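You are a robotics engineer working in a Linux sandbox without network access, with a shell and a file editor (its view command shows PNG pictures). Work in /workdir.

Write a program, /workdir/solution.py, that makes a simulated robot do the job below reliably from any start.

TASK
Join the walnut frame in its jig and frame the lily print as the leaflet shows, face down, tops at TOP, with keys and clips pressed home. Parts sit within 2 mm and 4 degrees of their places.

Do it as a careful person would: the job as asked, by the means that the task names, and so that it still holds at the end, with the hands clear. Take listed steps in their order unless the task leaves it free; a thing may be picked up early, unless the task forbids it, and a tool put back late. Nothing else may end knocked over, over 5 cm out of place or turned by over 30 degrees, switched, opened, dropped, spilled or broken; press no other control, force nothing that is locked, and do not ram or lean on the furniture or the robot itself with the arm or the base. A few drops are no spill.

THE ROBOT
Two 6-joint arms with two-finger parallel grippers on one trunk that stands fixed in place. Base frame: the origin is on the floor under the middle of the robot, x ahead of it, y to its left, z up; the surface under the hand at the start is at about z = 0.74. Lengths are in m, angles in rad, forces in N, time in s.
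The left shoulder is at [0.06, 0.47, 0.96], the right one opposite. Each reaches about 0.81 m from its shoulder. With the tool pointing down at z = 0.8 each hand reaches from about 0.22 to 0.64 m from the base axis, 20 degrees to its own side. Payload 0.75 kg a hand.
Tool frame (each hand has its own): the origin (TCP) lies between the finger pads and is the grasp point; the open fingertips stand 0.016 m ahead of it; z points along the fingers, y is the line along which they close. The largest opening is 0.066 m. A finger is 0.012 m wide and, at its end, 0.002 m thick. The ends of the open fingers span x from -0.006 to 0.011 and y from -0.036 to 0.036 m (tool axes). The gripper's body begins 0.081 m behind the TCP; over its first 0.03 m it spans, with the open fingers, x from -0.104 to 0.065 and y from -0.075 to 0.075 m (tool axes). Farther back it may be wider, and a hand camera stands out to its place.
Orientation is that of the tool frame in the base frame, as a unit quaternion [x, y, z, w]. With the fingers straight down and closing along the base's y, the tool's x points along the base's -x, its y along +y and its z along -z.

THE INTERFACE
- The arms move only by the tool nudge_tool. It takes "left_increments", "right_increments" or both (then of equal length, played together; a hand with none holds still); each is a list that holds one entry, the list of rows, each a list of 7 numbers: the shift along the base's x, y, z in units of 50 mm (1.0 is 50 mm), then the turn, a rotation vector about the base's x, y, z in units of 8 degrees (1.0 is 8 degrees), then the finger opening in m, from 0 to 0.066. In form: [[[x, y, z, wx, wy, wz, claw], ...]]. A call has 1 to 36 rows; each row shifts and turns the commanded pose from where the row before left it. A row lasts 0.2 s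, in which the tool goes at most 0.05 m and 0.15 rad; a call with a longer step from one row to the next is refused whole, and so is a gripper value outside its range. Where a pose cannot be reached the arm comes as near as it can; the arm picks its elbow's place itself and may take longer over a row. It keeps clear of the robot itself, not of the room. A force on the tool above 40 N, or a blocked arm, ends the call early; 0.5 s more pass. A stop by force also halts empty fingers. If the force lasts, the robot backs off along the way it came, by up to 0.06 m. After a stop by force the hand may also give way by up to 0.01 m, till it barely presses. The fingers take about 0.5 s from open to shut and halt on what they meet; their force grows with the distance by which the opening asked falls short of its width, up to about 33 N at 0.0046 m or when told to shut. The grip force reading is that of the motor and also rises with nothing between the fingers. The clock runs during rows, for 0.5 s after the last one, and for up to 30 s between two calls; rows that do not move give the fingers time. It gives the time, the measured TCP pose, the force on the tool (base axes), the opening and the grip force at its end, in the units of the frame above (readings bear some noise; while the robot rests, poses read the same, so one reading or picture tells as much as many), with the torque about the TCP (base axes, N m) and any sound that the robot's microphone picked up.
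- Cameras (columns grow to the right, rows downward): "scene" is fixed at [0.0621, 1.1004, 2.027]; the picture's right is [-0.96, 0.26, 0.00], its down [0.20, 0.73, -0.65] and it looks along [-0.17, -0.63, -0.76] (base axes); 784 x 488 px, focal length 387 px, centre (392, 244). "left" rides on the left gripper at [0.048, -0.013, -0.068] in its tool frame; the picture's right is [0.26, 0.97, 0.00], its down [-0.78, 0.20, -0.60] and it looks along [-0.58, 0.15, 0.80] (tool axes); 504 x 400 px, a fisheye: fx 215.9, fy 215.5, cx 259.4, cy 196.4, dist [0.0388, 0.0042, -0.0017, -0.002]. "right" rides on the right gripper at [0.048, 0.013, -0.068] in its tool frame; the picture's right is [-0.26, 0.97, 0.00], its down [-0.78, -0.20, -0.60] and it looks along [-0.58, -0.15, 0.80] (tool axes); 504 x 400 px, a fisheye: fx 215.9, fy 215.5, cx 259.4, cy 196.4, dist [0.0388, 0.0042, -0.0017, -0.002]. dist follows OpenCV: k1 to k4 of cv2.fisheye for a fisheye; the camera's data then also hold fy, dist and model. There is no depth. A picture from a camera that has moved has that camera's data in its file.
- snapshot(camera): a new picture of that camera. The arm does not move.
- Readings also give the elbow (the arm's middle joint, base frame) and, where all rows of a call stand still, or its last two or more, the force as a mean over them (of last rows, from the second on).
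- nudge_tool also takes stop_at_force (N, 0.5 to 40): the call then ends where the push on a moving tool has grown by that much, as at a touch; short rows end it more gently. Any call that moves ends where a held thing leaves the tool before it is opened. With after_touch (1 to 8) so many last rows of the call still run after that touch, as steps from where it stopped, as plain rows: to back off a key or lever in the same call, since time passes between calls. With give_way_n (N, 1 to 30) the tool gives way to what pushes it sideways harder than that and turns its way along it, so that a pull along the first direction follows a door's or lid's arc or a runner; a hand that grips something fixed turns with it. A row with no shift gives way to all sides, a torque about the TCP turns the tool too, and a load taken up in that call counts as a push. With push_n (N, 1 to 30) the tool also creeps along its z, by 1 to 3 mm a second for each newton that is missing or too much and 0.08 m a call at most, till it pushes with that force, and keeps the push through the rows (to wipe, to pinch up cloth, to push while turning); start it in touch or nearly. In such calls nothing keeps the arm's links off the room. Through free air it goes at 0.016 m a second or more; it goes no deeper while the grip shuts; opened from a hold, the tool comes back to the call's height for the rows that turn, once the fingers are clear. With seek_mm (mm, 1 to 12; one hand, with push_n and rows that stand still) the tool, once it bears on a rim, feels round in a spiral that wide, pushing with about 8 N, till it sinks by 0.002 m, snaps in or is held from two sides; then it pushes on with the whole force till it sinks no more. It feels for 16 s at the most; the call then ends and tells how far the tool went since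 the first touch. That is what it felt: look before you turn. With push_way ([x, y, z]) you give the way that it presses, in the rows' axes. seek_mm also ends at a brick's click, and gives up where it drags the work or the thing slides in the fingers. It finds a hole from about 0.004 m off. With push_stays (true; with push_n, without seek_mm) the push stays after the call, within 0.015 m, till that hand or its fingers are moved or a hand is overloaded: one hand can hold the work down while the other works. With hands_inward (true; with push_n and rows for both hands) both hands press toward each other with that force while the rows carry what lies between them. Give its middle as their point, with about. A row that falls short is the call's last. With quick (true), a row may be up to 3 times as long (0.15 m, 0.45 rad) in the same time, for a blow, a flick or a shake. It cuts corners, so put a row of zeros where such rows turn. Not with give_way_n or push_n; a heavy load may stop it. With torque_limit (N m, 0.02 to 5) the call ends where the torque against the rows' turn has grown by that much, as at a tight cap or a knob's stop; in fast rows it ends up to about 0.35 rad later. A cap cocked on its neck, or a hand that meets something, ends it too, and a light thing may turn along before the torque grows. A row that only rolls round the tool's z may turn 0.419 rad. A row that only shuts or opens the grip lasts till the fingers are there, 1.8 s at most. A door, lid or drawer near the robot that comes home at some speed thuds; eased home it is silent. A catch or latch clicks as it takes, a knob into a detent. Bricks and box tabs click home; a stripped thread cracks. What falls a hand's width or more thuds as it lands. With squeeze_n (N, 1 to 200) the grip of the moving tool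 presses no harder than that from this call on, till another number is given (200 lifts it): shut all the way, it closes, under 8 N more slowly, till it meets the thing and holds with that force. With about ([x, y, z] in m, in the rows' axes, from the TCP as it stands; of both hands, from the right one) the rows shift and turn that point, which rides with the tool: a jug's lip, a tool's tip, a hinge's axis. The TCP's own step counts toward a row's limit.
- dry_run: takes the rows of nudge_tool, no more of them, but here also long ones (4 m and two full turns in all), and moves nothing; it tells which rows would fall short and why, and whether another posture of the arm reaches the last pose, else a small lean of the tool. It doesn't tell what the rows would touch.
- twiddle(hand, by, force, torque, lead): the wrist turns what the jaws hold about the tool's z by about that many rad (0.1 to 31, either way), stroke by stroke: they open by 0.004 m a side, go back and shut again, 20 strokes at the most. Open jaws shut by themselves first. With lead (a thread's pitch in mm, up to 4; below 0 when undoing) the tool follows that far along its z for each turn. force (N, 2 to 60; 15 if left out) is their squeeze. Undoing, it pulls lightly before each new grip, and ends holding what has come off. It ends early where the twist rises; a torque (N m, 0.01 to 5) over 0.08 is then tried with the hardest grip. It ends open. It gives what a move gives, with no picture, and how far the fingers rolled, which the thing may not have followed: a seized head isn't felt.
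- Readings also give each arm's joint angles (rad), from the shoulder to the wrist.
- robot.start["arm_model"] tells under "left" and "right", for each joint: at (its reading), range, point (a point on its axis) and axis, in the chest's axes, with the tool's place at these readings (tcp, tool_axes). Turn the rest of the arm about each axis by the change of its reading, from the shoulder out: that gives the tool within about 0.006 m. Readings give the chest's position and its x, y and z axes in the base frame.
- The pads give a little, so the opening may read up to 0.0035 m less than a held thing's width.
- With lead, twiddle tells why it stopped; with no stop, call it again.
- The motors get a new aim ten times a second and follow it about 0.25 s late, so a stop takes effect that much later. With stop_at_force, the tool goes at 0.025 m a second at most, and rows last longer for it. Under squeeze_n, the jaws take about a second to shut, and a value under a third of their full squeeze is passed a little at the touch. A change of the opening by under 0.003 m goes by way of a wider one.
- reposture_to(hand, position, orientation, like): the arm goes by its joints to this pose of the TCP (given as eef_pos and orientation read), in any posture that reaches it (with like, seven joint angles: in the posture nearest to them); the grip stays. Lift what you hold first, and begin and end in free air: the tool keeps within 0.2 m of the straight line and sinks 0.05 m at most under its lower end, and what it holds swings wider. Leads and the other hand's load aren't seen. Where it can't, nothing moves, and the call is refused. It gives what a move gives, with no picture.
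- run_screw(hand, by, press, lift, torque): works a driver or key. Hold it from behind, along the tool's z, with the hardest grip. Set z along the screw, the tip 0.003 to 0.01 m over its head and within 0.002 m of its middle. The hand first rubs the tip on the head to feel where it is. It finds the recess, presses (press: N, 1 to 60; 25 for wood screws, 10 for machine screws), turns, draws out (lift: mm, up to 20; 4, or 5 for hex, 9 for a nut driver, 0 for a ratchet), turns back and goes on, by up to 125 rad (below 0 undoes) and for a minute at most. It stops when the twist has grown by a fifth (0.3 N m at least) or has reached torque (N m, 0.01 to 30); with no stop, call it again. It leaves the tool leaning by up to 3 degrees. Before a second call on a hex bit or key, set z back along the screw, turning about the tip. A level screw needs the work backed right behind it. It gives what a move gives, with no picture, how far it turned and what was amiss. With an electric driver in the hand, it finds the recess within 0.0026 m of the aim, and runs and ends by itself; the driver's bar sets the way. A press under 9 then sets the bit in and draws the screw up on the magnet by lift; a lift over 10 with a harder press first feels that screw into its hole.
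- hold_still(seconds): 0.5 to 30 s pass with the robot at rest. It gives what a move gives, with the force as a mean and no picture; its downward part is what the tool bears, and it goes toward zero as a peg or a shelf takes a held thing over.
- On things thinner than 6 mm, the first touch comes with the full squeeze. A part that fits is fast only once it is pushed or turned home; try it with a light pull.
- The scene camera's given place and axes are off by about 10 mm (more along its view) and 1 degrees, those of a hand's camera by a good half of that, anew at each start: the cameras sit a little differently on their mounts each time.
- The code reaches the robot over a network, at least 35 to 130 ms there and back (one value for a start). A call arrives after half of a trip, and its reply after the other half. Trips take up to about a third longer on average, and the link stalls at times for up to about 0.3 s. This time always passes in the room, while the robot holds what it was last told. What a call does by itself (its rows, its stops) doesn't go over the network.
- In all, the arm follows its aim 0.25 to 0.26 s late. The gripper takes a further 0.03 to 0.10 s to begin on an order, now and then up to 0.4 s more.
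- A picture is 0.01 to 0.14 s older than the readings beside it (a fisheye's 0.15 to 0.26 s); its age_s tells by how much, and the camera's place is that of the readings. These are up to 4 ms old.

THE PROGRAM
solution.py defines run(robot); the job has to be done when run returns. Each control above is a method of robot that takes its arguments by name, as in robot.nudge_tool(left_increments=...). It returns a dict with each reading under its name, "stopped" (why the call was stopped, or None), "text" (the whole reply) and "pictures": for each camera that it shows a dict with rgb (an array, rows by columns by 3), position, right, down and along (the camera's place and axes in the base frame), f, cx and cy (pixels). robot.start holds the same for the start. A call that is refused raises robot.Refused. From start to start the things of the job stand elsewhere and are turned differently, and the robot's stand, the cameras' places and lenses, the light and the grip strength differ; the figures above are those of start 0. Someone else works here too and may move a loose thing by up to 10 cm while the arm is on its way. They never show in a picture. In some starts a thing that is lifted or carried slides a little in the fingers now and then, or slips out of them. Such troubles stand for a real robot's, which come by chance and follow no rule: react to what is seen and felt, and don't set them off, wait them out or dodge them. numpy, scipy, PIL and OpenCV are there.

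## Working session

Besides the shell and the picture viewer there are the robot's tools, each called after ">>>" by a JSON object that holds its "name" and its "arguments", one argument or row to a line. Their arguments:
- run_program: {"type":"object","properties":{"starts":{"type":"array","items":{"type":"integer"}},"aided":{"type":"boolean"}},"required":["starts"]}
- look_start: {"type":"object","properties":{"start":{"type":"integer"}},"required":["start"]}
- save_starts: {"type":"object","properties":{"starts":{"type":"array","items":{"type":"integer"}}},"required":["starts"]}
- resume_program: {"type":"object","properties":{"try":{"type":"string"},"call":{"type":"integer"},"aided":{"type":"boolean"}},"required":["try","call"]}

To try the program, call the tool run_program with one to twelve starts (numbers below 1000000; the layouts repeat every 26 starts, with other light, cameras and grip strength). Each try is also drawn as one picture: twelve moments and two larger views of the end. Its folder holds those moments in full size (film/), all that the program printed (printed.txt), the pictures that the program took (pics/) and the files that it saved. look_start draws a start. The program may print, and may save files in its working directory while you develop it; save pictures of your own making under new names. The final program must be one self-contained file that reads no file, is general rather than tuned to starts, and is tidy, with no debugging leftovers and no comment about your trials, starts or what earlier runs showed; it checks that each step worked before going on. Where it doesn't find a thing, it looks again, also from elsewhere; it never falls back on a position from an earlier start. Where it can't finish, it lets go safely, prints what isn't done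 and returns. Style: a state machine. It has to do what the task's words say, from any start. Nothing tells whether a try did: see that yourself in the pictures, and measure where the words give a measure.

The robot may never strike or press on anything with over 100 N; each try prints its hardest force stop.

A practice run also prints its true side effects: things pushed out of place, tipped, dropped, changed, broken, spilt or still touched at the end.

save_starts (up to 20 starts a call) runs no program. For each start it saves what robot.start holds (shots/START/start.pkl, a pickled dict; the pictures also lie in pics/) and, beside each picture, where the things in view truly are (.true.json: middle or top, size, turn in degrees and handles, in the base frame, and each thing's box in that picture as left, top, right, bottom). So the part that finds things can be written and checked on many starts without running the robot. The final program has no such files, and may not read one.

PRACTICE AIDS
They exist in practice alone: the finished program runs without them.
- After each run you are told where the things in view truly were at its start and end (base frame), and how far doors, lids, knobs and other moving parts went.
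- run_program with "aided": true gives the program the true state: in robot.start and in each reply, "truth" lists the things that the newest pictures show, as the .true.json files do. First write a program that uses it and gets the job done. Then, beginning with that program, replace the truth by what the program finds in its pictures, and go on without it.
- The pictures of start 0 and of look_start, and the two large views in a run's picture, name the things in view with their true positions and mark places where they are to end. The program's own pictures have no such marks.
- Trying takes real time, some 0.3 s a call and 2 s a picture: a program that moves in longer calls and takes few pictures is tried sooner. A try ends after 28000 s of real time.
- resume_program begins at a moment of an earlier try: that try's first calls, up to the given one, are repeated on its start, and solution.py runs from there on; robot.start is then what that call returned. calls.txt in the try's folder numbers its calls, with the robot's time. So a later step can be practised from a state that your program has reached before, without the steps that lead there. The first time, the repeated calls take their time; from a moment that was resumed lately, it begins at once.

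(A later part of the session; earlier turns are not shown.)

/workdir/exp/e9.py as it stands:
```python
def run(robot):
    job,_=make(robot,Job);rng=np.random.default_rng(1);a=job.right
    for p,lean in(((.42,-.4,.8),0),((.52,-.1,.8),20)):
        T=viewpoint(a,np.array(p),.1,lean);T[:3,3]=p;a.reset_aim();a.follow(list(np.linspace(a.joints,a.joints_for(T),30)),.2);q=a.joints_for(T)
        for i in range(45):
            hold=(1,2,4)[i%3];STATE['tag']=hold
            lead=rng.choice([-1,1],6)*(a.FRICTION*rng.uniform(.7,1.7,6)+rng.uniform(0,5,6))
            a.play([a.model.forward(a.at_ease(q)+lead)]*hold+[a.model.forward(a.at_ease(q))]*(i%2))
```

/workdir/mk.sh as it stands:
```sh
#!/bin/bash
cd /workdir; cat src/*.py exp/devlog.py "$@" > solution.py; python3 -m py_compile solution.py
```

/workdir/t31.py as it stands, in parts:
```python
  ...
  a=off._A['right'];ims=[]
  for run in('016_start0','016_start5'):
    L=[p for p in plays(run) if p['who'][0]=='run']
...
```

```bash
cd /workdir && cat src/e_plan.py src/f_find.py
```

```text
# ---------------------------------------------------------------- planning

DOWN = np.diag([-1.0, 1.0, -1.0])


def separation(a, A, b, B, limit):
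    """About how far two shapes at poses A and B are apart, up to a limit."""
    if norm(apply(A, a.middle) - apply(B, b.middle)) > a.radius + b.radius + limit:
        return limit
    T = inv(B) @ A
    corners = apply(T, a.vertices)
    if (corners.min(axis=0) > b.high + limit).any() or (corners.max(axis=0) < b.low - limit).any():
        return limit
    return min(b.distance(apply(T, a.skin), limit), a.distance(apply(inv(T), b.skin), limit))


def clearance(T, opening, obstacles, load=None, limit=0.02):
    """The room that a hand at pose T, with its load, has to the bench and the obstacles."""
    parts = [(FINGERS[side], T @ pose(Y * side * opening / 2), 0) for side in (1, -1)] + [(PALM, T, 6 * MM)]
    if load:
        parts.append((load.shape, T @ load.pose, 0))
    room = limit
    for shape, at, margin in parts:
        room = min(room, apply(at, shape.vertices)[:, 2].min() - TABLE - margin)
        for other in obstacles:
            if room < 0:
                return room
            room = min(room, separation(shape, at, other.shape, other.pose, room + margin) - margin)
    return room


def viewpoint(arm, target, distance, lean, swing=0, roll=0):
    """The tool pose that shows the target just beside the fingertips.

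    The tool leans away from the shoulder, is swung about the target and rolled about itself (degrees)."""
    out = target - arm.model.shoulder
    R = turn(Z, np.degrees(np.arctan2(out[1], out[0])) + swing) @ turn(Y, -lean) @ DOWN @ turn(Z, roll)
    return pose(target - R @ (arm.mount[:3, 3] + distance * unit((-0.2, 0, 1))), R)


def raised(arm, T, height):
    """Joint angles for the pose lifted to a height, drawn toward the shoulder as far as need be."""
    inward = unit((arm.model.shoulder - T[:3, 3]) * (1, 1, 0))
    for share, back in product((1, 0.6), (0, 0.03, 0.06, 0.1, 0.15)):
        q = arm.joints_for(shifted(T, Z * share * max(height - T[2, 3], 0) + back * inward))
        if q is not None:
            return q
    return arm.joints


def routes(arm, goal):
    """Lists of joint angles to pass through on the way to the goal, the simplest first."""
    start = arm.tool
    top = max(start[2, 3], goal[2, 3])
    yield []
    for lift in (0, 0.04, 0.09, 0.15, 0.22):
        yield [raised(arm, T, top + lift) for T in (start, goal)]
    chance = np.random.default_rng(0)
    for _ in range(60):
        height = chance.uniform(top, max(top, TABLE + 0.4))
        ends = [raised(arm, shifted(T, -T[:3, 2] * chance.uniform(0, 0.1) - X * chance.uniform(0, 0.05)), height)
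                for T in (start, goal)]
        middle = np.mean(ends, axis=0) + chance.normal((0, -0.3, 0.3, 0, 0, 0), (0.2, 0.15, 0.15, 0.2, 0.15, 0))
        if arm.joints_for(arm.tool_at(middle)) is not None:
            yield [ends[0], middle, ends[1]]


def route(arm, goal, obstacles, load=None):
    """A dense, rounded path of joint angles to the goal that keeps clear of the obstacles."""
    end, start = arm.joints_for(goal), arm.tool
    if end is None:
        return None
    opening = max(arm.opening, arm.width)
    ends = [(T, clearance(T, opening, obstacles, load)) for T in (start, goal)]

    def free(q):
        T = arm.tool_at(q)
        needed = min([0.016] + [room + 0.25 * gap(T, at)[0] for at, room in ends]) - 2 * MM
        forearm = np.linspace(*arm.model.frames(q)[1][2:4], 12)
        return (clearance(T, opening, obstacles, load, max(needed, 0) + MM) >= needed
                and all(other.shape.distance(apply(inv(other.pose), forearm), 0.05) > 0.045 for other in obstacles))

    for stops in routes(arm, goal):
        stops = [arm.joints, *stops, end]
        path = np.vstack([np.linspace(a, b, int(norm((b - a) * (0.55, 0.55, 0.3, 0.25, 0.25, 0.1)) / 0.008) + 2)
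                          for a, b in zip(stops, stops[1:])])
        for _ in range(8):
            path[1:-1] = (path[:-2] + path[1:-1] + path[2:]) / 3
        if all(free(q) for first in (4, 0, 2, 6) for q in path[first:-1:8]):
            return path
    return None


Grasp = namedtuple("Grasp", "tool width")                    # the tool's pose in the part's frame
Move = namedtuple("Move", "cost arm grasp opening target")


def pinches(closing, width, tilts, tip, straight=-Z):
    """Grasps that close along one of a part's axes; tip gives the fingertips' place (mm) for the tool's axes."""
    turns = [turn(closing, tilt) @ tool_axes(straight, sign * closing) for sign in (1, -1) for tilt in tilts]
    return [Grasp(pose(np.multiply(tip(R), MM) - R @ TIP, R), width * MM) for R in turns]


def tip_above(height, x=0.0):
    """Puts the fingertips' lowest corner at a height."""
    return lambda R: (x, 0, height + 4.85 * abs(R[2, 0]))


FITTING_GRASPS = {
    RAIL: pinches(Y, 34, range(-42, 43, 6), lambda R: (0, 0, 10.5)),
    KEY: pinches(X, 18, range(-36, 37, 6), tip_above(0.5)),
    CLIP: pinches(Y, 7.4, range(-30, 31, 6), tip_above(4, 0.8)) + pinches(X, 13.1, range(-54, 55, 6), tip_above(3.2, 0.8)),
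}
TURNING_GRASPS = {
    RAIL: FITTING_GRASPS[RAIL],
    KEY: (pinches(X, 18, range(0, 360, 9), lambda R: -R[:, 2])
          + pinches(Z, 16, range(0, 360, 9), lambda R: R[:, 2], straight=X)),
    CLIP: FITTING_GRASPS[CLIP] + pinches(X, 30.7, range(90, 271, 9), lambda R: (8.45, 0, 1) + 3 * R[:, 2]),
}


def backed(T, distance):
    return shifted(T, -distance * T[:3, 2])


def effort(arm, T):
    """How awkward it is to work at a pose: infinite out of reach."""
    return arm.strain(T) + (angle(T[:3, 2], -Z) / 40) ** 2 if T[2, 2] < -0.45 else np.inf


def pickups(arms, part, grasps, obstacles):
    """The ways to take hold of a part, as moves that lack a target."""
    for arm, grasp in product(arms, grasps):
        T = part.pose @ grasp.tool
        cost = effort(arm, T)
        if cost < np.inf and arm.straight([backed(T, 0.035), T, shifted(T, 0.04 * Z)]):
            room, opening = -1, 0
            for play in np.array([8, 5, 3, 2]) * MM:
                if room < play:
                    here = min(clearance(backed(T, back), grasp.width + 2 * play, obstacles, limit=play) for back in (0, 0.015))
                    room, opening = max((room, opening), (round(here, 4), grasp.width + 2 * play))
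            room = min(room, clearance(T, grasp.width, obstacles, limit=8 * MM)) if room > 0 else room
            if room > 0.3 * MM:
                yield Move(cost + 2 * MM / room, arm, grasp, opening, None)


def moves(pickups, targets, obstacles):
    """The ways to bring a part to one of the targets, the easiest first."""
    options = [move._replace(cost=move.cost + target.cost + 1.5 * effort(move.arm, target.pose @ move.grasp.tool), target=target)
               for move in pickups for target in targets]
    for move in sorted((move for move in options if move.cost < np.inf), key=lambda move: move.cost):
        T = move.target.pose @ move.grasp.tool
        if (clearance(T, move.grasp.width + 6 * MM, obstacles, limit=MM) > 0.3 * MM
                and move.arm.straight([shifted(T, 0.05 * Z), T, backed(T, 0.03)])):
            yield move


# ---------------------------------------------------------- finding things

def refit(shape, guess, views, freedom, hiders=(), good=0.5, nudges=None, **options):
    """A fit that is begun anew from beside the guess for as long as it is not good."""
    if nudges is None:
        nudges = [(x, y, 0, 0, 0, 0) for x, y in arc(0, 0, 5 * MM, range(0, 360, 60)) + arc(0, 0, 10 * MM, range(15, 360, 45))]
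    best = None
    for by in np.vstack([np.zeros(6), nudges]):
        fit = Fit(shape, nudged(guess, by), views, freedom, (7, 5, 4, 3, 2, 1.5, 1.5), hiders, shape.tint, **options)
        best = fit if best is None or fit.score > best.score + 0.02 else best
        if best.score > good:
            break
    return best


def patches(view, tint, level, least=25):
    """The patches of a tint that cover some mm2 at a height, as (place, mask)."""
    mask = (view.tint(tint) * view.clear > 0.5).astype(np.uint8)
    cores = cv2.morphologyEx(mask, cv2.MORPH_OPEN, np.ones((3, 3), np.uint8))
    count, labels = cv2.connectedComponents(grown(cores, 2).astype(np.uint8))
    found = []
    for label in range(1, count):
        patch = (labels == label) & (mask > 0)
        place = view.on_level(view.lens.grid[patch].mean(axis=0), level)
        area = patch.sum() * (norm(place - view.camera[:3, 3]) / view.lens.focal[0] / MM) ** 2
        if least < area < 2000:
            found.append((place, patch))
    return found


def crossing(eyes, rays, guess):
    """The point nearest to some rays; the guess settles what they leave open."""
    across = [np.eye(3) - np.outer(ray, ray) for ray in rays] + [0.003 * np.eye(3)]
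    return np.linalg.solve(sum(across), sum(A @ point for A, point in zip(across, [*eyes, guess])))


def all_turns(directions=160, rolls=24):
    heights = (np.arange(directions) + 0.5) / directions * 2 - 1
    return Rotation.from_euler("ZYZ", [(2.39996 * n, np.arccos(height), (roll + n * 0.38) * 2 * np.pi / rolls)
                                       for n, height in enumerate(heights) for roll in range(rolls)]).as_matrix()


TURNS = all_turns()


def likeness(shape, turns, view, patch, middle, cell=1.5 * MM, size=32):
    """How well the shape's silhouette, in each of some orientations, matches a patch."""
    sight = tool_axes(middle - view.camera[:3, 3], view.camera[:3, 1])[:, :2]
    centre = view.camera[:3, 3] + view.rays(view.lens.grid[patch].mean(axis=0)) * norm(middle - view.camera[:3, 3])
    steps = (np.arange(size) + 0.5 - size / 2) * cell
    grid = np.stack(np.meshgrid(steps, steps, indexing="ij"), axis=-1).reshape(-1, 2)
    seen = sample(patch.astype(np.float32), view.pixels(centre + grid @ sight.T))
    spots = shape.surface.astype(np.float32) @ (turns.transpose(0, 2, 1) @ sight / cell).astype(np.float32)
    spots -= spots.mean(axis=1, keepdims=True)
    for _ in range(2):
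        cells = np.clip(spots + size / 2, 0, size - 1).astype(np.int16)
        drawn = np.zeros((len(turns), size * size), np.float32)
        np.put_along_axis(drawn, cells[..., 0] * size + cells[..., 1], 1, axis=1)
        area = drawn.sum(axis=1)
        spots -= (drawn @ grid / cell / area[:, None])[:, None].astype(np.float32)
    shared = drawn @ seen
    return shared / (area + seen.sum() - shared)


def find_small_part(shape, views, near, hiders=()):
    """Fits of a key or clip that lies in any orientation near a point, the best first."""
    sights = []
    for view in views:
        off = [(angle(place - view.camera[:3, 3], near - view.camera[:3, 3]), patch)
               for place, patch in patches(view, shape.tint, near[2])]
        degrees, patch = min(off, key=lambda pair: pair[0], default=(90, None))
        if np.radians(degrees) * norm(near - view.camera[:3, 3]) < 0.02:
            sights.append((view, patch))
    if len(sights) < min(2, len(views)):
        return []
    views = [view for view, _ in sights]
    middle = crossing([view.camera[:3, 3] for view in views],
                      [view.rays(view.lens.grid[patch].mean(axis=0)) for view, patch in sights], near)
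    merits = np.concatenate([sum(likeness(shape, turns, view, patch, middle) for view, patch in sights)
                             for turns in np.array_split(TURNS, 16)])
    fits = []
    for _ in range(12):
        R = TURNS[merits.argmax()]
        merits[np.einsum("nij,ij->n", TURNS, R) > 1 + 2 * np.cos(np.radians(30))] = 0
        fit = Fit(shape, pose(middle - R @ shape.surface.mean(axis=0), R), views, spread(4, 4, 15, 15),
                  (4, 4, 3, 2, 2, 1.5, 1.5), hiders, shape.tint)
        fit.likeness = np.mean([likeness(shape, fit.pose[None, :3, :3], view, patch, middle) for view, patch in sights])
        fits.append(fit)
    return sorted(fits, key=lambda fit: -fit.score - fit.likeness)


def fit_rail(guess, views, hiders=()):
    """A rail's fit; it may lie either way round, and lean to either side."""
    starts = [guess @ pose(RAIL.middle, turn(Z, spin) @ turn(X, roll)) @ pose(-RAIL.middle)
              for spin in (0, 180) for roll in (0, -18, 18)]
    fits = [Fit(RAIL, T, views, spread(10, 10, 10, 5), (6, 4, 3, 2), hiders, RAIL.tint, slack=MM) for T in starts]
    fits = [Fit(RAIL, fit.pose, views, spread(10, 10, 10, 5), (3, 2, 1.5, 1.5), hiders, RAIL.tint, slack=MM)
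            for fit in sorted(fits, key=lambda fit: -fit.score)[:3]]
    return max(fits, key=lambda fit: fit.score)


def find_rails(views, middle, taken):
    """The rails that lie on the bench around a point, apart from where the taken bodies are."""
    chart = Chart([*middle[:2], TABLE + 0.024], 0.42, 0.004)
    walnut = np.maximum(chart.lay(views, RAIL.tint), 0) * ~chart.under(taken)

    def pattern(x, y):
        out = np.maximum(np.abs(x) - 0.095, np.abs(y) - 0.017)
        inside, around = out <= 0, np.abs(out - 0.009) < 0.005
        return inside / inside.sum() - 0.6 * around / around.sum()

    fits = [fit_rail(T @ pose(-RAIL.middle), views)
            for merit, T in chart.search(walnut, pattern, 0.115, np.arange(-90, 90, 3), 7, (0.12, 0.028)) if merit > 0.15]
    rails = []
    for fit in sorted(fits, key=lambda fit: -fit.score):
        rail = Body(RAIL, fit.pose)
        if fit.score > 0.45 and all(separation(*rail, *other, MM) > -4 * MM for other in rails):
            rails.append(rail)
    return rails


def find_jig(view, middle):
    """The jig's fit in one view; the camera's colour cast is taken from it."""
    chart = Chart([*middle[:2], TABLE + 0.016], 0.5, 0.007)
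    around = chart.points[25:-25, 25:-25].reshape(-1, 3)
    view.set_cast(np.median(sample(view.logs, view.pixels(around[view.sees(around)])), axis=0) + (0.125, 0, 0))
    fits = []
    for _, T in chart.search(chart.lay([view], "wood"), rim_pattern(0.27, 0.27, 0.03, 0.02), 0.23,
                             np.arange(-45, 45, 5), 3, 0.08):
        T = shifted(T, -0.016 * Z)
        view.set_cast(view.colour(JIG, T))
        fits.append(refit(JIG, align_slab(view, JIG, T), [view], spread(20, 20, 5, 5), good=0.62))
    fit = max(fits, key=lambda fit: fit.score * min(fit.count / 300, 1))
    view.set_cast(view.colour(JIG, fit.pose))
    return fit


def top_side(views, jig):
    """The jig's pose turned so that its -x side is the one with the red word TOP."""
    label = np.array(list(product(np.arange(-130, -112), np.arange(-25, 26), [17.4]))) * MM

    def redness(T):
        points = apply(T, label)
        logs = np.vstack([sample(view.logs, view.pixels(points[view.sees(points, [(JIG, T)])])) for view in views])
        return np.percentile(logs @ (1, -1.7, 0.7), 80)

    return max((jig @ flat(0, 0, 0, degrees) for degrees in (0, 90, 180, 270)), key=redness)


def bench_edge(views, jig):
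    """The x at which the bench ends between the jig and the robot."""
    chart = Chart(jig[:3, 3], 0.36, 0.003)
    rows = chart.points[:, 0, 0] < jig[0, 3] - 0.15
    strip = chart.lay(views, "bench")[rows][:, np.abs(chart.points[0, :, 1] - jig[1, 3]) < 0.15]
    return chart.points[np.cumsum(strip.mean(axis=1) - 0.1).argmin(), 0, 0]


def find_board(shape, views, middle, taken, hiders=()):
    """The fit of a pale board around a point; hiders are given in the board's frame."""
    chart = Chart([*middle[:2], TABLE + 0.011], 0.42, 0.007)
    wood = np.where(chart.under(taken), -0.5, chart.lay(views, "wood"))
    found = chart.search(wood, rim_pattern(*(shape.high - shape.low)[:2], 0.03, 0.02), 0.23, np.arange(-45, 45, 5), 2, 0.03)
    return max((refit(shape, T, views, spread(20, 5, 2, 5), [(other, T @ at) for other, at in hiders])
                for T in (shifted(T, -0.011 * Z) for _, T in found)), key=lambda fit: fit.score)


def find_spots(shape, views, allowed):
    """Rough places of the keys or clips that the views show, the surest first."""
    level = TABLE + 0.02
    sights = [(view, place) for view in views for place, _ in patches(view, shape.tint, level, 50) if allowed(place)]
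    eyes = np.array([view.camera[:3, 3] for view, _ in sights]).reshape(-1, 3)
    rays = unit(np.array([place for _, place in sights]).reshape(-1, 3) - eyes)
    unused, spots = np.ones(len(sights), bool), []
    points = np.array([eye + ray * (TABLE + height - eye[2]) / ray[2]
                       for eye, ray in zip(eyes, rays) for height in np.arange(0.005, 0.055, 0.005)])
    while unused.any():
        misses = np.linalg.norm(np.cross(points[:, None] - eyes, rays), axis=2)
        votes = np.maximum(1 - (misses / 0.012) ** 2, 0) * unused
        best = votes.sum(axis=1).argmax()
        agreeing = votes[best] > 0
        if agreeing.sum() >= 2:
            spots.append(crossing(eyes[agreeing], rays[agreeing], points[best]))
        unused &= ~agreeing
    return spots
```

```bash
cd /workdir && cat src/g_bench.py src/h_job.py
```

```text
# --------------------------------------------------------------- the bench

def around(shape, T):
    return [Body(shape, flat(0, 0, 0, -90 * quarter) @ T) for quarter in range(4)]


# Where the parts belong, in the jig's frame. Key n joins rails n and n + 1; clip n sits in rail n.
RAIL_SEATS = around(RAIL, flat(-90.5 * MM, 0, 16 * MM, -90))
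KEY_SEATS = around(KEY, flat(-91.5 * MM, 91.5 * MM, 32 * MM, 45))
SHEET_SEATS = [Body(shape, pose(Z * height * MM)) for shape, height in ((PANE, 32), (PRINT, 34.5), (BACK, 37.8))]
CLIP_SEATS = around(CLIP, flat(-94 * MM, 0, 40 * MM))
RACKED = [(seat.shape, pose((slot * MM, 0, 90.5 * MM), turn(Y, 90))) for seat, slot in zip(SHEET_SEATS, SLOTS)]

TRUNK = Shape([block(-200, 175, -650, 650, 600, 885), block(-60, 40, -50, 50, 885, 1500),
               block(-60, 170, 380, 560, 885, 1000), block(-60, 170, -560, -380, 885, 1000)], 60)
UNEXPLORED = Shape([block(200, 900, -700, 700, 0, 185)], 60)
LEAFLET_ZONE = Shape([block(225, 600, -270, 270, 0, 280)], 40)
WALL = Shape([block(-300, 600, -900, -605, 0, 800)], 60)
HAND = Shape([block(-106, 67, -77, 77, -260, 17)], 20)
FLOOR = Shape([block(-900, 0, -900, 900, -740, -739)], 900)

Target = namedtuple("Target", "pose seat cost")


class Bench:
    """What is known about the things on the bench, and the looking that keeps it up to date."""

    def __init__(self, robot):
        self.arms = self.left, self.right = [Arm(robot, hand) for hand in HANDS]
        self.first_views = {arm: [View(robot.start["pictures"][arm.hand]["rgb"], arm)] for arm in self.arms}
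        self.fixtures = [Body(TRUNK, pose())]
        self.unexplored = [Body(UNEXPLORED, pose(Z * TABLE))]
        self.jig = self.home = self.edge = None
        self.boards, self.loose, self.fitted = {}, [], {}
        self.loads = dict.fromkeys(self.arms)

    def frame(self, but=()):
        """The parts that are fitted so far."""
        return [Body(seat.shape, self.jig.pose @ at) for seat, at in self.fitted.items() if seat not in but]

    def things(self, but=None):
        jig = [self.jig, *self.frame()] if self.jig else []
        return [body for body in jig + [*self.boards.values(), *self.loose, *self.fixtures, *self.unexplored]
                if body is not but]

    def other(self, arm):
        return self.left if arm is self.right else self.right

    # Getting about

    def travel(self, arm, T):
        other = self.other(arm)
        hand = [Body(HAND, other.tool)]
        if self.loads[other]:
            hand.append(Body(self.loads[other].shape, other.tool @ self.loads[other].pose))
        path = route(arm, T, self.things() + hand, self.loads[arm])
        if path is not None:
            arm.follow(path, 0.15 if self.loads[arm] else 0.22)
        return path is not None

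    def park(self, arm):
        T = pose((0.3, 0.44 * arm.side, TABLE + 0.27), DOWN)
        if gap(arm.tool, T)[0] > 0.06 and not self.travel(arm, T):
            raise Setback("the %s arm finds no way back" % arm.hand)

    def go(self, arm, T):
        self.park(self.other(arm))
        arm.reset_aim()
        if not self.travel(arm, T):
            raise Setback("the %s arm finds no way" % arm.hand)

    def view(self, arm, target, distance, lean, swing=0, roll=0, but=None):
        """A picture of a point from about the wished viewpoint; None if the hand finds no place there."""
        self.park(self.other(arm))
        obstacles = self.things()
        screens = [body for body in self.things(but) if body.shape in (PRINT, BACK) and norm(body.middle - target) > 0.1]
        options = sorted(product((0, 1, 2, 4), (0, 1, -1, 2, -2, 3), (0, -1, 1, -2, 2)), key=norm)
        for farther, steeper, aside in options:
            T = viewpoint(arm, target, distance + 0.015 * farther, lean + 8 * steeper, swing + 12 * aside, roll)
            eye = apply(T, arm.mount[:3, 3])
            if (arm.strain(T) < 1.3 and clearance(T, arm.opening, obstacles, self.loads[arm]) > 0.012
                    and not (but and any(shape.hides(apply(inv(at), eye), apply(inv(at), [target])) for shape, at in screens))
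                    and self.travel(arm, T)):
                return arm.look()
        return None

    def views(self, arm, target, wishes, but=None):
        views = [view for view in (self.view(arm, target, *wish, but=but) for wish in wishes) if view]
        if not views:
            raise Setback("the %s hand cannot get a look" % arm.hand)
        return views

    # Getting to know the place

    def calibrate(self, arm):
        """Finds the jig, and uses it as a gauge for the arm and its camera."""
        self.park(arm)
        self.first_views[arm].append(arm.look())
        middle, calibration, views = np.array([0.5, 0, TABLE]), None, []
        for swing, roll in ((0, -35), (0, 35), (20, 0), (-20, -70)):
            view = self.views(arm, middle, [(0.4, 25, swing * arm.side, roll * arm.side)])[0]
            calibration = calibration or Calibration(arm, self.first_views[arm] + [view])
            view.locate()
            fit = find_jig(view, middle)
            if fit.score > 0.55:
                break
        else:
            raise Setback("the jig is not to be seen")
        calibration.add(view, fit, None)
        calibration.solve()
        jig = calibration.places[0]
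        self.unexplored = [Body(Shape([block(-250, 250, -600, 150, 0, 55), block(-50, 250, 190, 600, 0, 185)], 60), jig),
                           Body(LEAFLET_ZONE, jig)]
        for wish in ((0.3, 35, 35, 80), (0.22, 30, 0, 110), (0.2, 55), (0.18, 30), (0.22, 30, 0, -110),
                     (0.3, 35, -35, -80), (0.36, 35)):
            view = self.view(arm, jig[:3, 3], *wish)
            if view:
                fit = max((refit(JIG, T, [view], spread(20, 20, 5, 5)) for T in (jig, align_slab(view, JIG, jig))),
                          key=lambda fit: fit.score)
                if fit.score > 0.5:
                    calibration.add(view, fit, 0)
                    calibration.solve()
                    jig = calibration.places[0]
                    views.append(view)
        if len(views) < 4:
            raise Setback("the jig was not seen well enough")
        for view in views:
            view.locate()
        jig = top_side(views, jig)
        if self.jig:
            arm.base = self.jig.pose @ inv(jig) @ arm.base
        else:
            self.jig, self.home, self.edge = Body(JIG, jig), jig, bench_edge(views, jig)
            self.fixtures += [Body(zone, pose(jig[:3, 3])) for zone in (LEAFLET_ZONE, WALL)]

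    def off_limits(self):
        return [self.jig, Body(FLOOR, pose(X * (self.edge + 0.005))), *self.fixtures]

    def replace(self, shape, found):
        self.loose = [body for body in self.loose if body.shape is not shape] + found

    def survey_rails(self):
        x, y = self.home[:2, 3]
        views = [self.view(self.right, np.array([x, y - aside, TABLE]), *wish) for aside, *wish in
                 ((0.24, 0.36, 15, -20), (0.43, 0.36, 15), (0.44, 0.28, 10, 0, 90), (0.24, 0.28, 15, 0, 100))]
        views, middle = [view for view in views if view], np.array([x, y - 0.3])
        tray = find_board(TRAY, views, middle, self.off_limits())
        if tray.score > 0.45:
            self.boards[TRAY] = Body(TRAY, tray.pose)
        self.replace(RAIL, find_rails(views, middle, self.off_limits()))

    def survey_rest(self):
        x, y = self.home[:2, 3]
        views = [self.view(self.left, np.array([x + ahead, y + aside, TABLE]), *wish) for ahead, aside, *wish in
                 ((0.04, 0.31, 0.34, 15, 0, 90), (-0.12, 0.22, 0.3, 10, 20), (-0.12, 0.4, 0.3, 10, 10),
                  (-0.1, 0.31, 0.24, 35, 20), (0.04, 0.31, 0.34, 15, 0, -90))]
        views = [view for view in views if view]
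        board = find_board(BOARD, views, np.array([x, y + 0.3]), self.off_limits(), RACKED[1:])
        if board.score < 0.45:
            raise Setback("the sheet board is not to be seen")
        self.boards[BOARD] = Body(BOARD, board.pose)
        for shape, at in RACKED:
            self.replace(shape, [Body(shape, board.pose @ at)])
        for shape in (KEY, CLIP):
            spots = find_spots(shape, views, lambda p: self.edge < p[0] < x + 0.22 and abs(p[1] - y) < 0.6)
            self.replace(shape, [Body(shape, pose(spot - shape.middle)) for spot in spots[:4]])

    # Looking closely

    def study(self, arm, part):
        """Measures a loose part's pose with the camera of the arm that is to take it."""
        hiders = [body for body in self.things(part) if body.shape in (BOARD, JIG, RAIL)
                  and separation(*body, *part, 0.03) < 0.03]
        if part.shape is RAIL:
            fit = fit_rail(part.pose, self.views(arm, part.middle, [(0.2, 20, -20, 20), (0.19, 15, 30, 40)], part))
            found = fit.score > 0.45
        else:
            views = self.views(arm, part.middle, [(0.115, 35, -25), (0.115, 35, 55), (0.115, 18, 15)], part)
            fits = find_small_part(part.shape, views, part.middle)
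            fit, found = fits[0] if fits else None, bool(fits) and fits[0].score > 0.35
        if not found:
            self.loose.remove(part)
            raise Setback("a part is not where it was")
        part.pose = fit.pose

    def track_jig(self, views):
        """Measures the jig's pose, as the camera that took the views sees it from there."""
        load = self.loads[views[-1].arm]
        hiders = self.frame() + ([Body(load.shape, view.tool @ load.pose) for view in views] if load else [])
        guess = flat(*self.jig.pose[:2, 3], TABLE, heading(self.jig.pose))
        fit = refit(JIG, guess, views, spread(10, 3, 0.8, 4), hiders)
        if fit.score < 0.35:
            raise Setback("the jig is not where it was")
        self.jig.pose = fit.pose

    def track_rails(self, views, seats, focus=None):
        """Measures where rails lie in the jig, above all near a point."""
        load = self.loads[views[-1].arm]
        carried = [Body(load.shape, view.tool @ load.pose) for view in views] if load else []
        stress = None if focus is None else lambda points: 1 / (1 + np.sum((points - focus) ** 2, axis=1) / 0.05 ** 2)
        for seat in seats:
            guess = self.jig.pose @ self.fitted[seat]
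            fit = Fit(RAIL, guess, views, spread(3, 1, 0.5, 1.5), (5, 4, 3, 2, 1.5, 1.5), carried, RAIL.tint, stress=stress)
            self.fitted[seat] = inv(self.jig.pose) @ fit.pose

    def track_load(self, arm, view):
        """Measures how a part sits in the fingers."""
        load = self.loads[arm]
        freedom = np.r_[5 * MM, 0.5 * MM, 3 * MM, np.radians([4, 12, 2])]
        slides = [np.r_[x * MM * view.tool[:3, 0], pitch * view.tool[:3, 1]] for x in (-4, 4, 0, -8, 8) for pitch in (0, -0.15, 0.15)]
        fit = refit(load.shape, view.tool @ load.pose, [view], freedom, good=0.8, nudges=slides, axes=view.tool)
        if fit.score < 0.3:
            raise Setback("a part is not in the fingers as it should be")
        load.pose = inv(view.tool) @ fit.pose

    def place_of(self, seat):
        """A seat's pose on the bench; keys, clips and sheets go by the rails that hold them."""
        if seat in KEY_SEATS:
            rails = [RAIL_SEATS[(KEY_SEATS.index(seat) + n) % 4] for n in (0, 1)]
        else:
            rails = [RAIL_SEATS[CLIP_SEATS.index(seat)]] if seat in CLIP_SEATS else RAIL_SEATS * (seat in SHEET_SEATS)
        offsets = [difference(self.fitted[rail] @ inv(rail.pose) @ seat.pose, seat.pose) for rail in rails]
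        return self.jig.pose @ nudged(seat.pose, np.mean(offsets or [np.zeros(6)], axis=0))


# ----------------------------------------------------------------- the job

SEATS = {RAIL: RAIL_SEATS, KEY: KEY_SEATS, CLIP: CLIP_SEATS}
KEY_HOLD = 9 * MM    # by which a key stands proud when the fingers let go of it

# The ways in which a part can rest on a level surface, each with the number of turns that set it upright.
RESTS = {
    RAIL: [(turn(X, 0), 0)],
    KEY: [(turn(X, 0), 0), (turn(X, 90), 1), (turn(X, -90), 1), (turn(X, 180), 2), (turn(Y, 90), 2), (turn(Y, -90), 2)],
    CLIP: [(turn(Y, 17), 0), (turn(X, 100), 1), (turn(X, -100), 1), (turn(X, 180), 2)],
}


class Job(Bench):
    """The handling of the parts."""

    def seat_targets(self, shape):
        seats = [seat for seat in SEATS[shape] if seat not in self.fitted]
        releases = [flat(0, 0, KEY_HOLD, spin) for spin in (0, 180)] if shape is KEY else [pose()]
        return [Target(self.place_of(seat) @ release, seat, 0)
                for seat in (seats[:1] if shape is RAIL else seats) for release in releases]

    def rest_targets(self, part, turns_left):
        """Poses in the middle of the jig in which a part can be set down for a new hold."""
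        height = 40 * MM if SHEET_SEATS[-1] in self.fitted else 23.3 * MM
        others = [body for body in self.frame(SHEET_SEATS) + self.loose if body is not part]
        spots = [(0, 0)] if part.shape is RAIL else [(0, 0)] + arc(0, 0, 0.035, (90, 180, 270))
        for (R, turns), spot, degrees in product(RESTS[part.shape], spots, range(0, 360, 15)):
            if turns == turns_left:
                T = pose(rotation=turn(Z, degrees) @ R) @ pose(-part.shape.middle)
                T = self.jig.pose @ shifted(T, (*spot, height - apply(T, part.shape.vertices)[:, 2].min()))
                if all(separation(part.shape, T, *body, 0.015) >= 0.015 for body in others):
                    yield Target(T, None, 5 * norm(spot))

    def plan(self, part):
        """The next move for a part: to its seat, or else to a rest from which it is nearer to that."""
        shape, obstacles, seats = part.shape, self.things(part), self.seat_targets(part.shape)

        def to_seat(body):
            return next(moves(list(pickups(self.arms, body, FITTING_GRASPS[shape], obstacles)), seats, obstacles), None)

        direct = to_seat(part)
        if direct and direct.cost < 5:
            return direct
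        turns = max(RESTS[shape], key=lambda rest: rest[0][2] @ part.pose[2, :3])[1]
        holds = list(pickups(self.arms, part, (TURNING_GRASPS if turns else FITTING_GRASPS)[shape], obstacles))
        options = [direct] if direct else []
        for turns_left in sorted({max(turns - 1, 0), turns}):
            tried = []
            for move in moves(holds, list(self.rest_targets(part, turns_left)), obstacles):
                if turns_left:
                    return direct or move
                if not any(gap(move.target.pose, T)[1] < 20 for T in tried):
                    tried.append(move.target.pose)
                    onward = to_seat(Body(shape, move.target.pose))
                    if onward:
                        options.append(move._replace(cost=0.5 * move.cost + onward.cost + 1))
            if options:
                return min(options, key=lambda move: move.cost)
        raise Setback("there is no way to take hold of a part")

    def pick(self, part, move):
        arm, grasp = move.arm, move.grasp
        arm.opening = move.opening
        self.go(arm, backed(part.pose @ grasp.tool, 0.03))
        fit = refit(part.shape, part.pose, [arm.look()], spread(3, 0.7, 1.5, 2), good=0.4)
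        if fit.score < 0.3 or gap(fit.pose, part.pose)[0] > 6 * MM:
            raise Setback("a part has been moved")
        part.pose = fit.pose
        T = part.pose @ grasp.tool
        arm.line(backed(T, 0.014))
        arm.settle(backed(T, 0.014), (move.opening - grasp.width) / 5)
        arm.line(T, speed=0.03)
        arm.settle(T, 0.8 * MM)
        arm.set_opening(0)
        self.loose.remove(part)
        self.loads[arm] = Body(part.shape, inv(arm.tool) @ part.pose)
        self.loads[arm].pose[1, 3] -= apply(self.loads[arm].pose, apply(grasp.tool, TIP))[1]
        if not -5 * MM < arm.width - grasp.width < 2 * MM:
            raise Setback("the fingers did not close on a part as expected")
        arm.line(shifted(arm.tool, 0.04 * Z))

    def let_go(self, arm, play=4 * MM):
        """Opens the fingers and draws them back; gives the part as it was left."""
        part = Body(self.loads[arm].shape, arm.tool @ self.loads[arm].pose)
        arm.set_opening(min(arm.width + 2 * play + 2 * MM, WIDE_OPEN))
        self.loads[arm] = None
        arm.line(shifted(backed(arm.tool, 0.015), 0.015 * Z))
        return part

    def hover(self, arm, target, height):
        """Brings the load over a target and measures both; gives the tool pose that puts it there."""
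        local = inv(self.place_of(target.seat) if target.seat else self.jig.pose) @ target.pose
        self.go(arm, shifted(target.pose, (height + 0.045) * Z) @ inv(self.loads[arm].pose))
        views = [arm.look()]
        self.track_load(arm, views[0])
        self.track_jig(views)

        def goal():
            return (self.place_of(target.seat) if target.seat else self.jig.pose) @ local @ inv(self.loads[arm].pose)

        arm.line(shifted(goal(), height * Z))
        views.append(arm.look())
        self.track_load(arm, views[1])
        self.track_jig(views)
        if target.seat in KEY_SEATS + CLIP_SEATS:
            focus = self.place_of(target.seat)[:3, 3]
            self.track_rails(views, [seat for seat in RAIL_SEATS if norm(self.place_of(seat)[:3, 3] - focus) < 0.11], focus)
        return goal()

    def set_down(self, arm, target):
        T = self.hover(arm, target, 0.025)
        arm.line(T, speed=0.03)
        arm.settle(T, MM)
        self.loose.insert(0, self.let_go(arm))

    def lower_rail(self, arm, target):
        """Comes down outside the neighbours' mitres, closes up to them over the fences and sinks between these."""
        T = self.hover(arm, target, 0.035)
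        outward = -self.place_of(target.seat)[:3, 1]
        for out, up in ((5, 19), (0.5, 18), (0.3, 0.5)):
            stop = shifted(T, (out * outward + up * Z) * MM)
            arm.line(stop, speed=0.03)
            arm.settle(stop, (0.5 + 0.3 * out) * MM)
        return T

    def seat_rail(self, arm, target):
        T = self.lower_rail(arm, target)
        pull = self.jig.pose[0, 3] - max(0.42, self.edge + 0.112)
        if not self.fitted and pull > 0.015:
            arm.drag(MM * Z - pull * X)
            self.jig.pose = shifted(self.jig.pose, -pull * X)
            arm.line(shifted(arm.tool, 2 * MM * X), shifted(arm.tool, 2 * MM * X + 0.04 * Z))
            self.lower_rail(arm, target._replace(pose=self.place_of(target.seat)))
        self.fitted[target.seat] = inv(self.jig.pose) @ self.let_go(arm).pose

    def plug(self, arm, target):
        """Sets a key or clip into its hole, feeling for it."""
        shape = self.loads[arm].shape
        depth = 7 * MM
        T = shifted(self.hover(arm, target, depth + 0.014), (depth + 2.5 * MM) * Z)
        arm.line(T, speed=0.03)
        arm.settle(T, 0.4 * MM, apply(self.loads[arm].pose, Z * shape.low[2]))
        arm.play([arm.aim] * 10, push_n=10, seek_mm=3, push_way=[0, 0, -1])
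        note('PLUG', difference(arm.tool, T)[:3] * 1e3)
        self.fitted[target.seat] = inv(self.jig.pose) @ self.let_go(arm).pose
        self.press(arm, target.seat)

    def press(self, arm, seat):
        """Presses a key or clip home with the shut fingertips."""
        arm.opening = 0
        arm.reset_aim()
        R = arm.tool[:3, :3]
        corner = TIP - X * np.clip(R[2, 0] / 0.1, -1, 1) * 4.85 * MM
        top = apply(self.place_of(seat), Z * seat.shape.high[2])
        T = pose(top - R @ corner, R)
        arm.play([arm.aim] * 2)
        proud = max(self.fitted[seat][2, 3] - seat.pose[2, 3], 0)
        arm.line(shifted(T, (proud + 3 * MM) * Z), speed=0.03)
        arm.settle(shifted(T, (proud + 3 * MM) * Z))
        arm.look()
        for force in (8, 15, 25):
            arm.play([arm.aim] * 8, push_n=force, push_way=[0, 0, -1])
            note('PRESS', force, difference(arm.tool, T)[:3] * 1e3, arm.force)
        arm.line(shifted(T, 0.03 * Z))
        arm.reset_aim()
        self.fitted[seat] = inv(self.jig.pose) @ self.place_of(seat)

    def advance(self, shape):
        """Takes one loose part a step nearer to its seat."""
        part = next(body for body in self.loose if body.shape is shape)
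        on_jig = norm(part.middle - self.jig.middle) < 0.1
        arm = self.plan(part).arm if on_jig else min(self.arms, key=lambda arm: norm(arm.model.shoulder - part.middle))
        for _ in range(2):
            arm.opening = WIDE_OPEN
            self.study(arm, part)
            move = self.plan(part)
            if move.arm is arm:
                break
            arm = move.arm
        self.pick(part, move)
        (self.set_down if not move.target.seat else self.seat_rail if shape is RAIL else self.plug)(arm, move.target)
```

```bash
cd /workdir && cat exp/devlog.py exp/e8.py off.py sf.py ed.py
```

```text
import pickle, time, traceback, sys, os, glob
np.set_printoptions(precision=2,suppress=True,linewidth=200)
LOG=open('log.txt','w');VIEWS=open('views.pkl','wb');FITS=open('fits.pkl','wb');STATE=dict(n=0,t=0,truth={},calls=0,f=0)
NAMES={globals()[n]:n for n in 'JIG RAIL KEY CLIP BOARD TRAY PANE PRINT BACK TRUNK LEAFLET_ZONE WALL UNEXPLORED'.split()}
ALLSEATS=RAIL_SEATS+KEY_SEATS+SHEET_SEATS+CLIP_SEATS
def note(*a):
    print('%4.0f c%d v%d'%(STATE['t'],STATE['calls'],STATE['n']-1),*[round(float(x),2) if isinstance(x,(float,np.floating)) else x for x in a],file=LOG,flush=True)
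def _look(s):
    r=s.robot.snapshot(camera=s.hand);rgb=r['pictures'][s.hand]['rgb'];STATE['truth']=r.get('truth');STATE['n']+=1;STATE['calls']+=1
    pickle.dump(dict(hand=s.hand,png=cv2.imencode('.png',rgb)[1],joints=s.joints,width=s.width,offsets=s.offsets,flex=s.flex,base=s.base,mount=s.mount,cast=s.cast,truth=r.get('truth'),t=STATE['t'],tag=sys._getframe(1).f_code.co_name,lens=(s.lens.focal,s.lens.centre,s.lens.terms)),VIEWS);VIEWS.flush()
    v=View(rgb,s);v.n=STATE['n']-1;return v
Arm.look=_look
_take=Arm.take
def _t(s,r):
    new=hasattr(s,'reply');_take(s,r);STATE['t']=r['time'];STATE['calls']+=new;x='; '.join(l for l in r['text'].split('\n') if l and not l.startswith(('left_','right_','chest','time:')) and 'joints allow a turn' not in l)
    if (x or r['stopped']) and new: note('TEXT',r['stopped'],x[:400])
Arm.take=_t
def P(T): return '(%.1f %.1f %.1f y%.1f t%.1f)'%(*(T[:3,3]*1e3),heading(T),angle(T[:3,2],Z))
def D(A,B):
    d=difference(A,B);return '[%.1f %.1f %.1f|%.1f %.1f %.1f]'%(*d[:3]*1e3,*np.degrees(d[3:]))
def logfit(who,shape,guess,views,f,hiders=()):
    pickle.dump(dict(who=who,shape=NAMES.get(shape),guess=guess,views=[getattr(v,'n',-1) for v in views],pose=f.pose,score=f.score,hiders=[(NAMES.get(s),T) for s,T in hiders]),FITS);FITS.flush()
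    if who not in('calibrate','find_jig','<genexpr>','find_rails'): note('  f%d'%STATE['f'],who,NAMES.get(shape),f.score,f.count,D(f.pose,guess))
    STATE['f']+=1
_refit=refit
def refit(shape,guess,views,fr,hiders=(),**k):
    f=_refit(shape,guess,views,fr,hiders,**k);logfit(sys._getframe(1).f_code.co_name,shape,guess,views,f,hiders);return f
_fsp=find_small_part
def find_small_part(shape,views,near,*a,**k):
    F=_fsp(shape,views,near,*a,**k)
    if F: logfit('small',shape,pose(near),views,F[0]);note('   ',P(F[0].pose),[(round(f.score,2),round(float(f.likeness),2),round(angle(f.pose[:3,2],F[0].pose[:3,2]))) for f in F[:4]])
    return F
_fr=fit_rail
def fit_rail(guess,views,*a,**k):
    f=_fr(guess,views,*a,**k);logfit(sys._getframe(1).f_code.co_name,RAIL,guess,views,f);return f
_fi=Fit.__init__
def _fit(s,shape,guess,views,sp,re,hiders=(),*a,**k):
    _fi(s,shape,guess,views,sp,re,hiders,*a,**k);w=sys._getframe(1).f_code.co_name
    if w.startswith(('track','check')): logfit(w,shape,guess,views,s,hiders)
Fit.__init__=_fit
_settle=Arm.settle
def _s(s,T,within=.6*MM,point=TIP,**k):
    c=STATE['calls'];_settle(s,T,within,point,**k);e=(apply(s.tool,point)-apply(T,point))*1e3
    if norm(e)>within*1e3*1.3: note('  settle',STATE['calls']-c,e.round(1))
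Arm.settle=_s
_follow=Arm.follow
RES=open('res.txt','w')
def _f(s,path,speed):
    _follow(s,path,speed);print(STATE['calls'],s.hand[0],sys._getframe(1).f_code.co_name,sys._getframe(2).f_code.co_name,((s.joints-path[-1])*1e3).round(),((s.model.forward(s.joints)-s.model.forward(path[-1]))[:3,3]*1e3).round(1),file=RES,flush=True)
Arm.follow=_f
_play=Arm.play
PL=open('plays.pkl','wb')
def _pl(s,aims,**k):
    q=s.joints;a0=s.aim
    try: _play(s,aims,**k)
    finally:
        r=s.reply;pickle.dump(dict(hand=s.hand,q0=q,q=s.joints,aims=[s.model.inverse(T) for T in [a0]+aims],F=r[s.hand+'_contact_force'],M=r[s.hand+'_ft_torque'],who=[sys._getframe(i).f_code.co_name for i in(1,2)],k=k,c=STATE['calls'],tag=STATE.get('tag')),PL);PL.flush()
Arm.play=_pl
_plan=Job.plan
def _p(s,part,*a):
    t=time.process_time();m=_plan(s,part,*a)
    note('PLAN',NAMES[part.shape],P(part.pose),m.arm.hand,'cost',m.cost,'w %.0f/%.0f'%(m.grasp.width*1e3,m.opening*1e3),'lean %.0f>%.0f'%tuple(angle((T@m.grasp.tool)[:3,2],-Z) for T in(part.pose,m.target.pose)),'seat',ALLSEATS.index(m.target.seat) if m.target.seat else P(m.target.pose),'%.1fs'%(time.process_time()-t));return m
Job.plan=_p
_so=Arm.set_opening
def _o(s,o,**k):
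    _so(s,o,**k)
    if o==0: note('  grip',s.width*1e3)
Arm.set_opening=_o
def save(job,name):
    B=lambda b:b and (NAMES[b.shape],b.pose)
    pickle.dump(dict(arms=[{k:getattr(a,k) for k in('offsets','flex','base','mount','cast','opening','aim','joints')} for a in job.arms],jig=job.jig.pose,home=job.home,edge=job.edge,fix=[B(b) for b in job.fixtures],boards=[B(b) for b in job.boards.values()],loose=[B(b) for b in job.loose],fitted={ALLSEATS.index(s):T for s,T in job.fitted.items()},loads=[B(job.loads[a]) for a in job.arms],t=STATE['t'],calls=STATE['calls'],start=STATE['start']),open('ck_%s.pkl'%name,'wb'));note('CHECKPOINT',name,STATE['calls'])
def make(robot,cls):
    if robot.start['time']==0:
        STATE['start']=os.path.abspath('start.pkl');pickle.dump(robot.start,open('start.pkl','wb'));return cls(robot),False
    now=robot.start;C=[pickle.load(open(f,'rb')) for f in glob.glob('/workdir/runs/*_%s/ck_*.pkl'%os.getcwd().split('_')[-1])]
    c=min(C,key=lambda c:abs(c['t']-now['time'])*.01+sum(norm(a['joints']-np.delete(now[h+'_joint angles'],2)) for a,h in zip(c['arms'],HANDS)))
    class R:
        start=pickle.load(open(c['start'],'rb'))
        def __getattr__(s,k): return getattr(robot,k)
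    job=cls(R());B=lambda b:b and Body(globals()[b[0]],b[1])
    for a,d,l in zip(job.arms,c['arms'],c['loads']): a.__dict__.update(d);a.take(now);job.loads[a]=B(l)
    job.jig=Body(JIG,c['jig']);job.home=c['home'];job.edge=c['edge'];job.fixtures=[B(b) for b in c['fix']];job.boards={B(b).shape:B(b) for b in c['boards']};job.loose=[B(b) for b in c['loose']];job.fitted={ALLSEATS[i]:T for i,T in c['fitted'].items()};job.unexplored=[]
    STATE.update(calls=c['calls'],start=c['start']);note('RESUMED',c['t'],now['time']);return job,True
def run(robot):
    job,res=make(robot,Job)
    def ck(n):
        a=job.left;a.play([a.aim]);save(job,n)
    def check(arm):
        arm.opening=WIDE_OPEN
        V=job.views(arm,job.jig.pose[:3,3]+.03*Z,[(.22,15,0,20),(.2,30,0,-40)]);job.track_jig(V);job.track_rails(V,[s for s in RAIL_SEATS if s in job.fitted])
        note('RAILS',[D(job.fitted[s],s.pose) for s in RAIL_SEATS if s in job.fitted])
    try:
        if not res:
            for a in job.arms: a.reset_aim()
            for a in job.arms: job.calibrate(a)
            job.survey_rails();job.survey_rest();job.unexplored=[];ck('survey')
        for S in(RAIL,KEY):
            n=0
            while any(s not in job.fitted for s in SEATS[S]):
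                try: job.advance(S)
                except Setback as e:
                    note('SETBACK',e);n+=1
                    if any(job.loads.values()) or n>3: raise
                    job.survey_rails() if S is RAIL else job.survey_rest()
            check(job.right);ck(NAMES[S])
    except Exception as e:
        note(traceback.format_exc()[-700:]);print(repr(e))
# offline helpers on the new code
import pickle,glob,json,time,sys,os
for f in sorted(glob.glob('/workdir/src/*.py')): exec(compile(open(f).read(),f,'exec'))
np.set_printoptions(precision=2,suppress=True,linewidth=200)
class FakeRobot:
    def __init__(s,start): s.start=start
def up(rgb,sc,g=1): return cv2.resize(np.ascontiguousarray((255*(rgb[:,:,::-1]/255.)**g).astype(np.uint8)),None,fx=sc,fy=sc,interpolation=cv2.INTER_CUBIC if sc>=1 else cv2.INTER_AREA)
def grid(ims,cols,f='v/a.png'):
    ims=list(ims)
    while len(ims)%cols: ims.append(ims[0]*0)
    cv2.imwrite('/workdir/'+f,np.vstack([np.hstack(ims[i:i+cols]) for i in range(0,len(ims),cols)]))
def draw(v,bodies,sc=1,size=None,at=None,g=.8,text=''):
    im=up(v.rgb,sc,g)
    for i,(S,T) in enumerate(bodies):
        _,uv,_,ol=v.edge_points(S,T)
        for p in (uv+.5)*sc-.5: cv2.circle(im,tuple(np.round(p*16).astype(int)),10 if sc>1.5 else 4,[(0,255,0),(255,255,0),(255,0,255),(255,0,0)][i%4],-1,cv2.LINE_AA,4)
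    if size:
        c=(v.pixels(apply(bodies[0][1],bodies[0][0].middle) if at is None else at)+.5)*sc
        c=np.clip(c,0,[im.shape[1]-1,im.shape[0]-1])
        im=cv2.getRectSubPix(im,(size,size) if np.isscalar(size) else size,(float(round(c[0]))+.5,float(round(c[1]))+.5))
    if text: cv2.putText(im,str(text),(3,13),0,.45,(0,255,255))
    return im
def load(run):
    d=glob.glob(f'/workdir/runs/{run}')+glob.glob(f'/workdir/runs/{run}_*');f=open(d[0]+'/views.pkl','rb');L=[]
    while 1:
        try: L.append(pickle.load(f))
        except Exception: return L
_R=FakeRobot(pickle.load(open('/workdir/shots/4/start.pkl','rb')));_A={h:Arm(_R,h) for h in HANDS}
import copy
def view(e):
    a=copy.copy(_A[e['hand']])
    for k in('joints','width','offsets','flex','base','mount','cast'): setattr(a,k,e[k])
    if "lens" in e: a.lens=copy.copy(a.lens);a.lens.focal,a.lens.centre,a.lens.terms=e["lens"]
    v=View(cv2.imdecode(e['png'],1),a);v.e=e;return v
def P(T): return '(%.1f %.1f %.1f y%.1f t%.1f)'%(*(T[:3,3]*1e3),heading(T),angle(T[:3,2],Z))
def note(*a): print(*[round(float(x),2) if isinstance(x,(float,np.floating)) else x for x in a])
def tints(v):
    g=v.rgb.mean(2,keepdims=True)*.45*np.ones(3)
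    for n,c in(('walnut',(0,120,255)),('red',(255,0,0)),('brass',(255,255,0))):
        t=(v.tint(n)*v.clear)[...,None];g=g*(1-t)+t*np.array(c)
    return g.astype(np.uint8)
ALLSEATS=RAIL_SEATS+KEY_SEATS+SHEET_SEATS+CLIP_SEATS
def D(A,B):
    d=difference(A,B);return '[%.1f %.1f %.1f|%.1f %.1f %.1f]'%(*d[:3]*1e3,*np.degrees(d[3:]))
def job_from(f):
    c=pickle.load(open(glob.glob('/workdir/runs/'+f)[0],'rb'));job=Job(FakeRobot(pickle.load(open(c['start'],'rb'))));B=lambda b:b and Body(globals()[b[0]],b[1])
    for a,d,l in zip(job.arms,c['arms'],c['loads']): a.__dict__.update(d);job.loads[a]=B(l)
    job.jig=Body(JIG,c['jig']);job.home=c['home'];job.edge=c['edge'];job.fixtures=[B(b) for b in c['fix']];job.boards={B(b).shape:B(b) for b in c['boards']};job.loose=[B(b) for b in c['loose']];job.fitted={ALLSEATS[i]:T for i,T in c['fitted'].items()};job.unexplored=[]
    return job
from off import *
# usage: sf.py run scale cols fit[+fit]... (v12 = bare view; suffix z = zoom)
def fits(run):
    f=open(glob.glob(f'runs/{run}')[0]+'/fits.pkl','rb');L=[]
    while 1:
        try: L.append(pickle.load(f))
        except Exception: return L
if __name__=='__main__':
    run=sys.argv[1];L=load(run);F=fits(run);sc=float(sys.argv[2]);ims=[];size=(int(504*sc),int(400*sc))
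    for a in sys.argv[4:]:
        if '_' in a: run=a;L=load(run);F=fits(run);continue
        z=1+a.count('z');a=a.replace('z','')
        if a[0]=='v': v=view(L[int(a[1:])]);ims.append(draw(v,[],sc*z,size,apply(v.tool,TIP),text=a) if z>1 else draw(v,[],sc,text=a)[:size[1],:size[0]]);continue
        fs=[F[int(i)] for i in a.split('+')];v=view(L[fs[0]['views'][-1]]);B=[(globals()[f['shape']],f['pose']) for f in fs]
        ims.append(draw(v,B,sc*z,size if z>1 else None,text=a)[:size[1],:size[0]])
    grid(ims,int(sys.argv[3]))
import re
class Ed:
    def __init__(s,f): s.f='/workdir/'+(f if '/' in f else 'src/'+f);s.s=open(s.f).read()
    def __enter__(s): return s
    def __exit__(s,*a):
        if a[0] is None: open(s.f,'w').write(s.s)
    def r(s,a,b):
        assert a in s.s,('missing',s.f,a[:80]);s.s=s.s.replace(a,b)
    def d(s,name,new):
        m=re.search(r'^( *)(def|class) %s\b.*?(?=^\1[^\s)]|^[^\s)]|\Z)'%name,s.s,re.S|re.M);assert m,name
        old=m.group(0);tail=old[len(old.rstrip('\n')):];s.s=s.s[:m.start()]+(new.strip('\n')+tail if new else '')+s.s[m.end():]
```

```bash
cd /workdir && sed -i 's/rng.uniform(0,5,6))/rng.uniform(0,5,6)*1e-3)/' exp/e9.py && ./mk.sh exp/e9.py && sed -i "s/016_start/017_start/g" t31.py
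```

```text
(no output)
```

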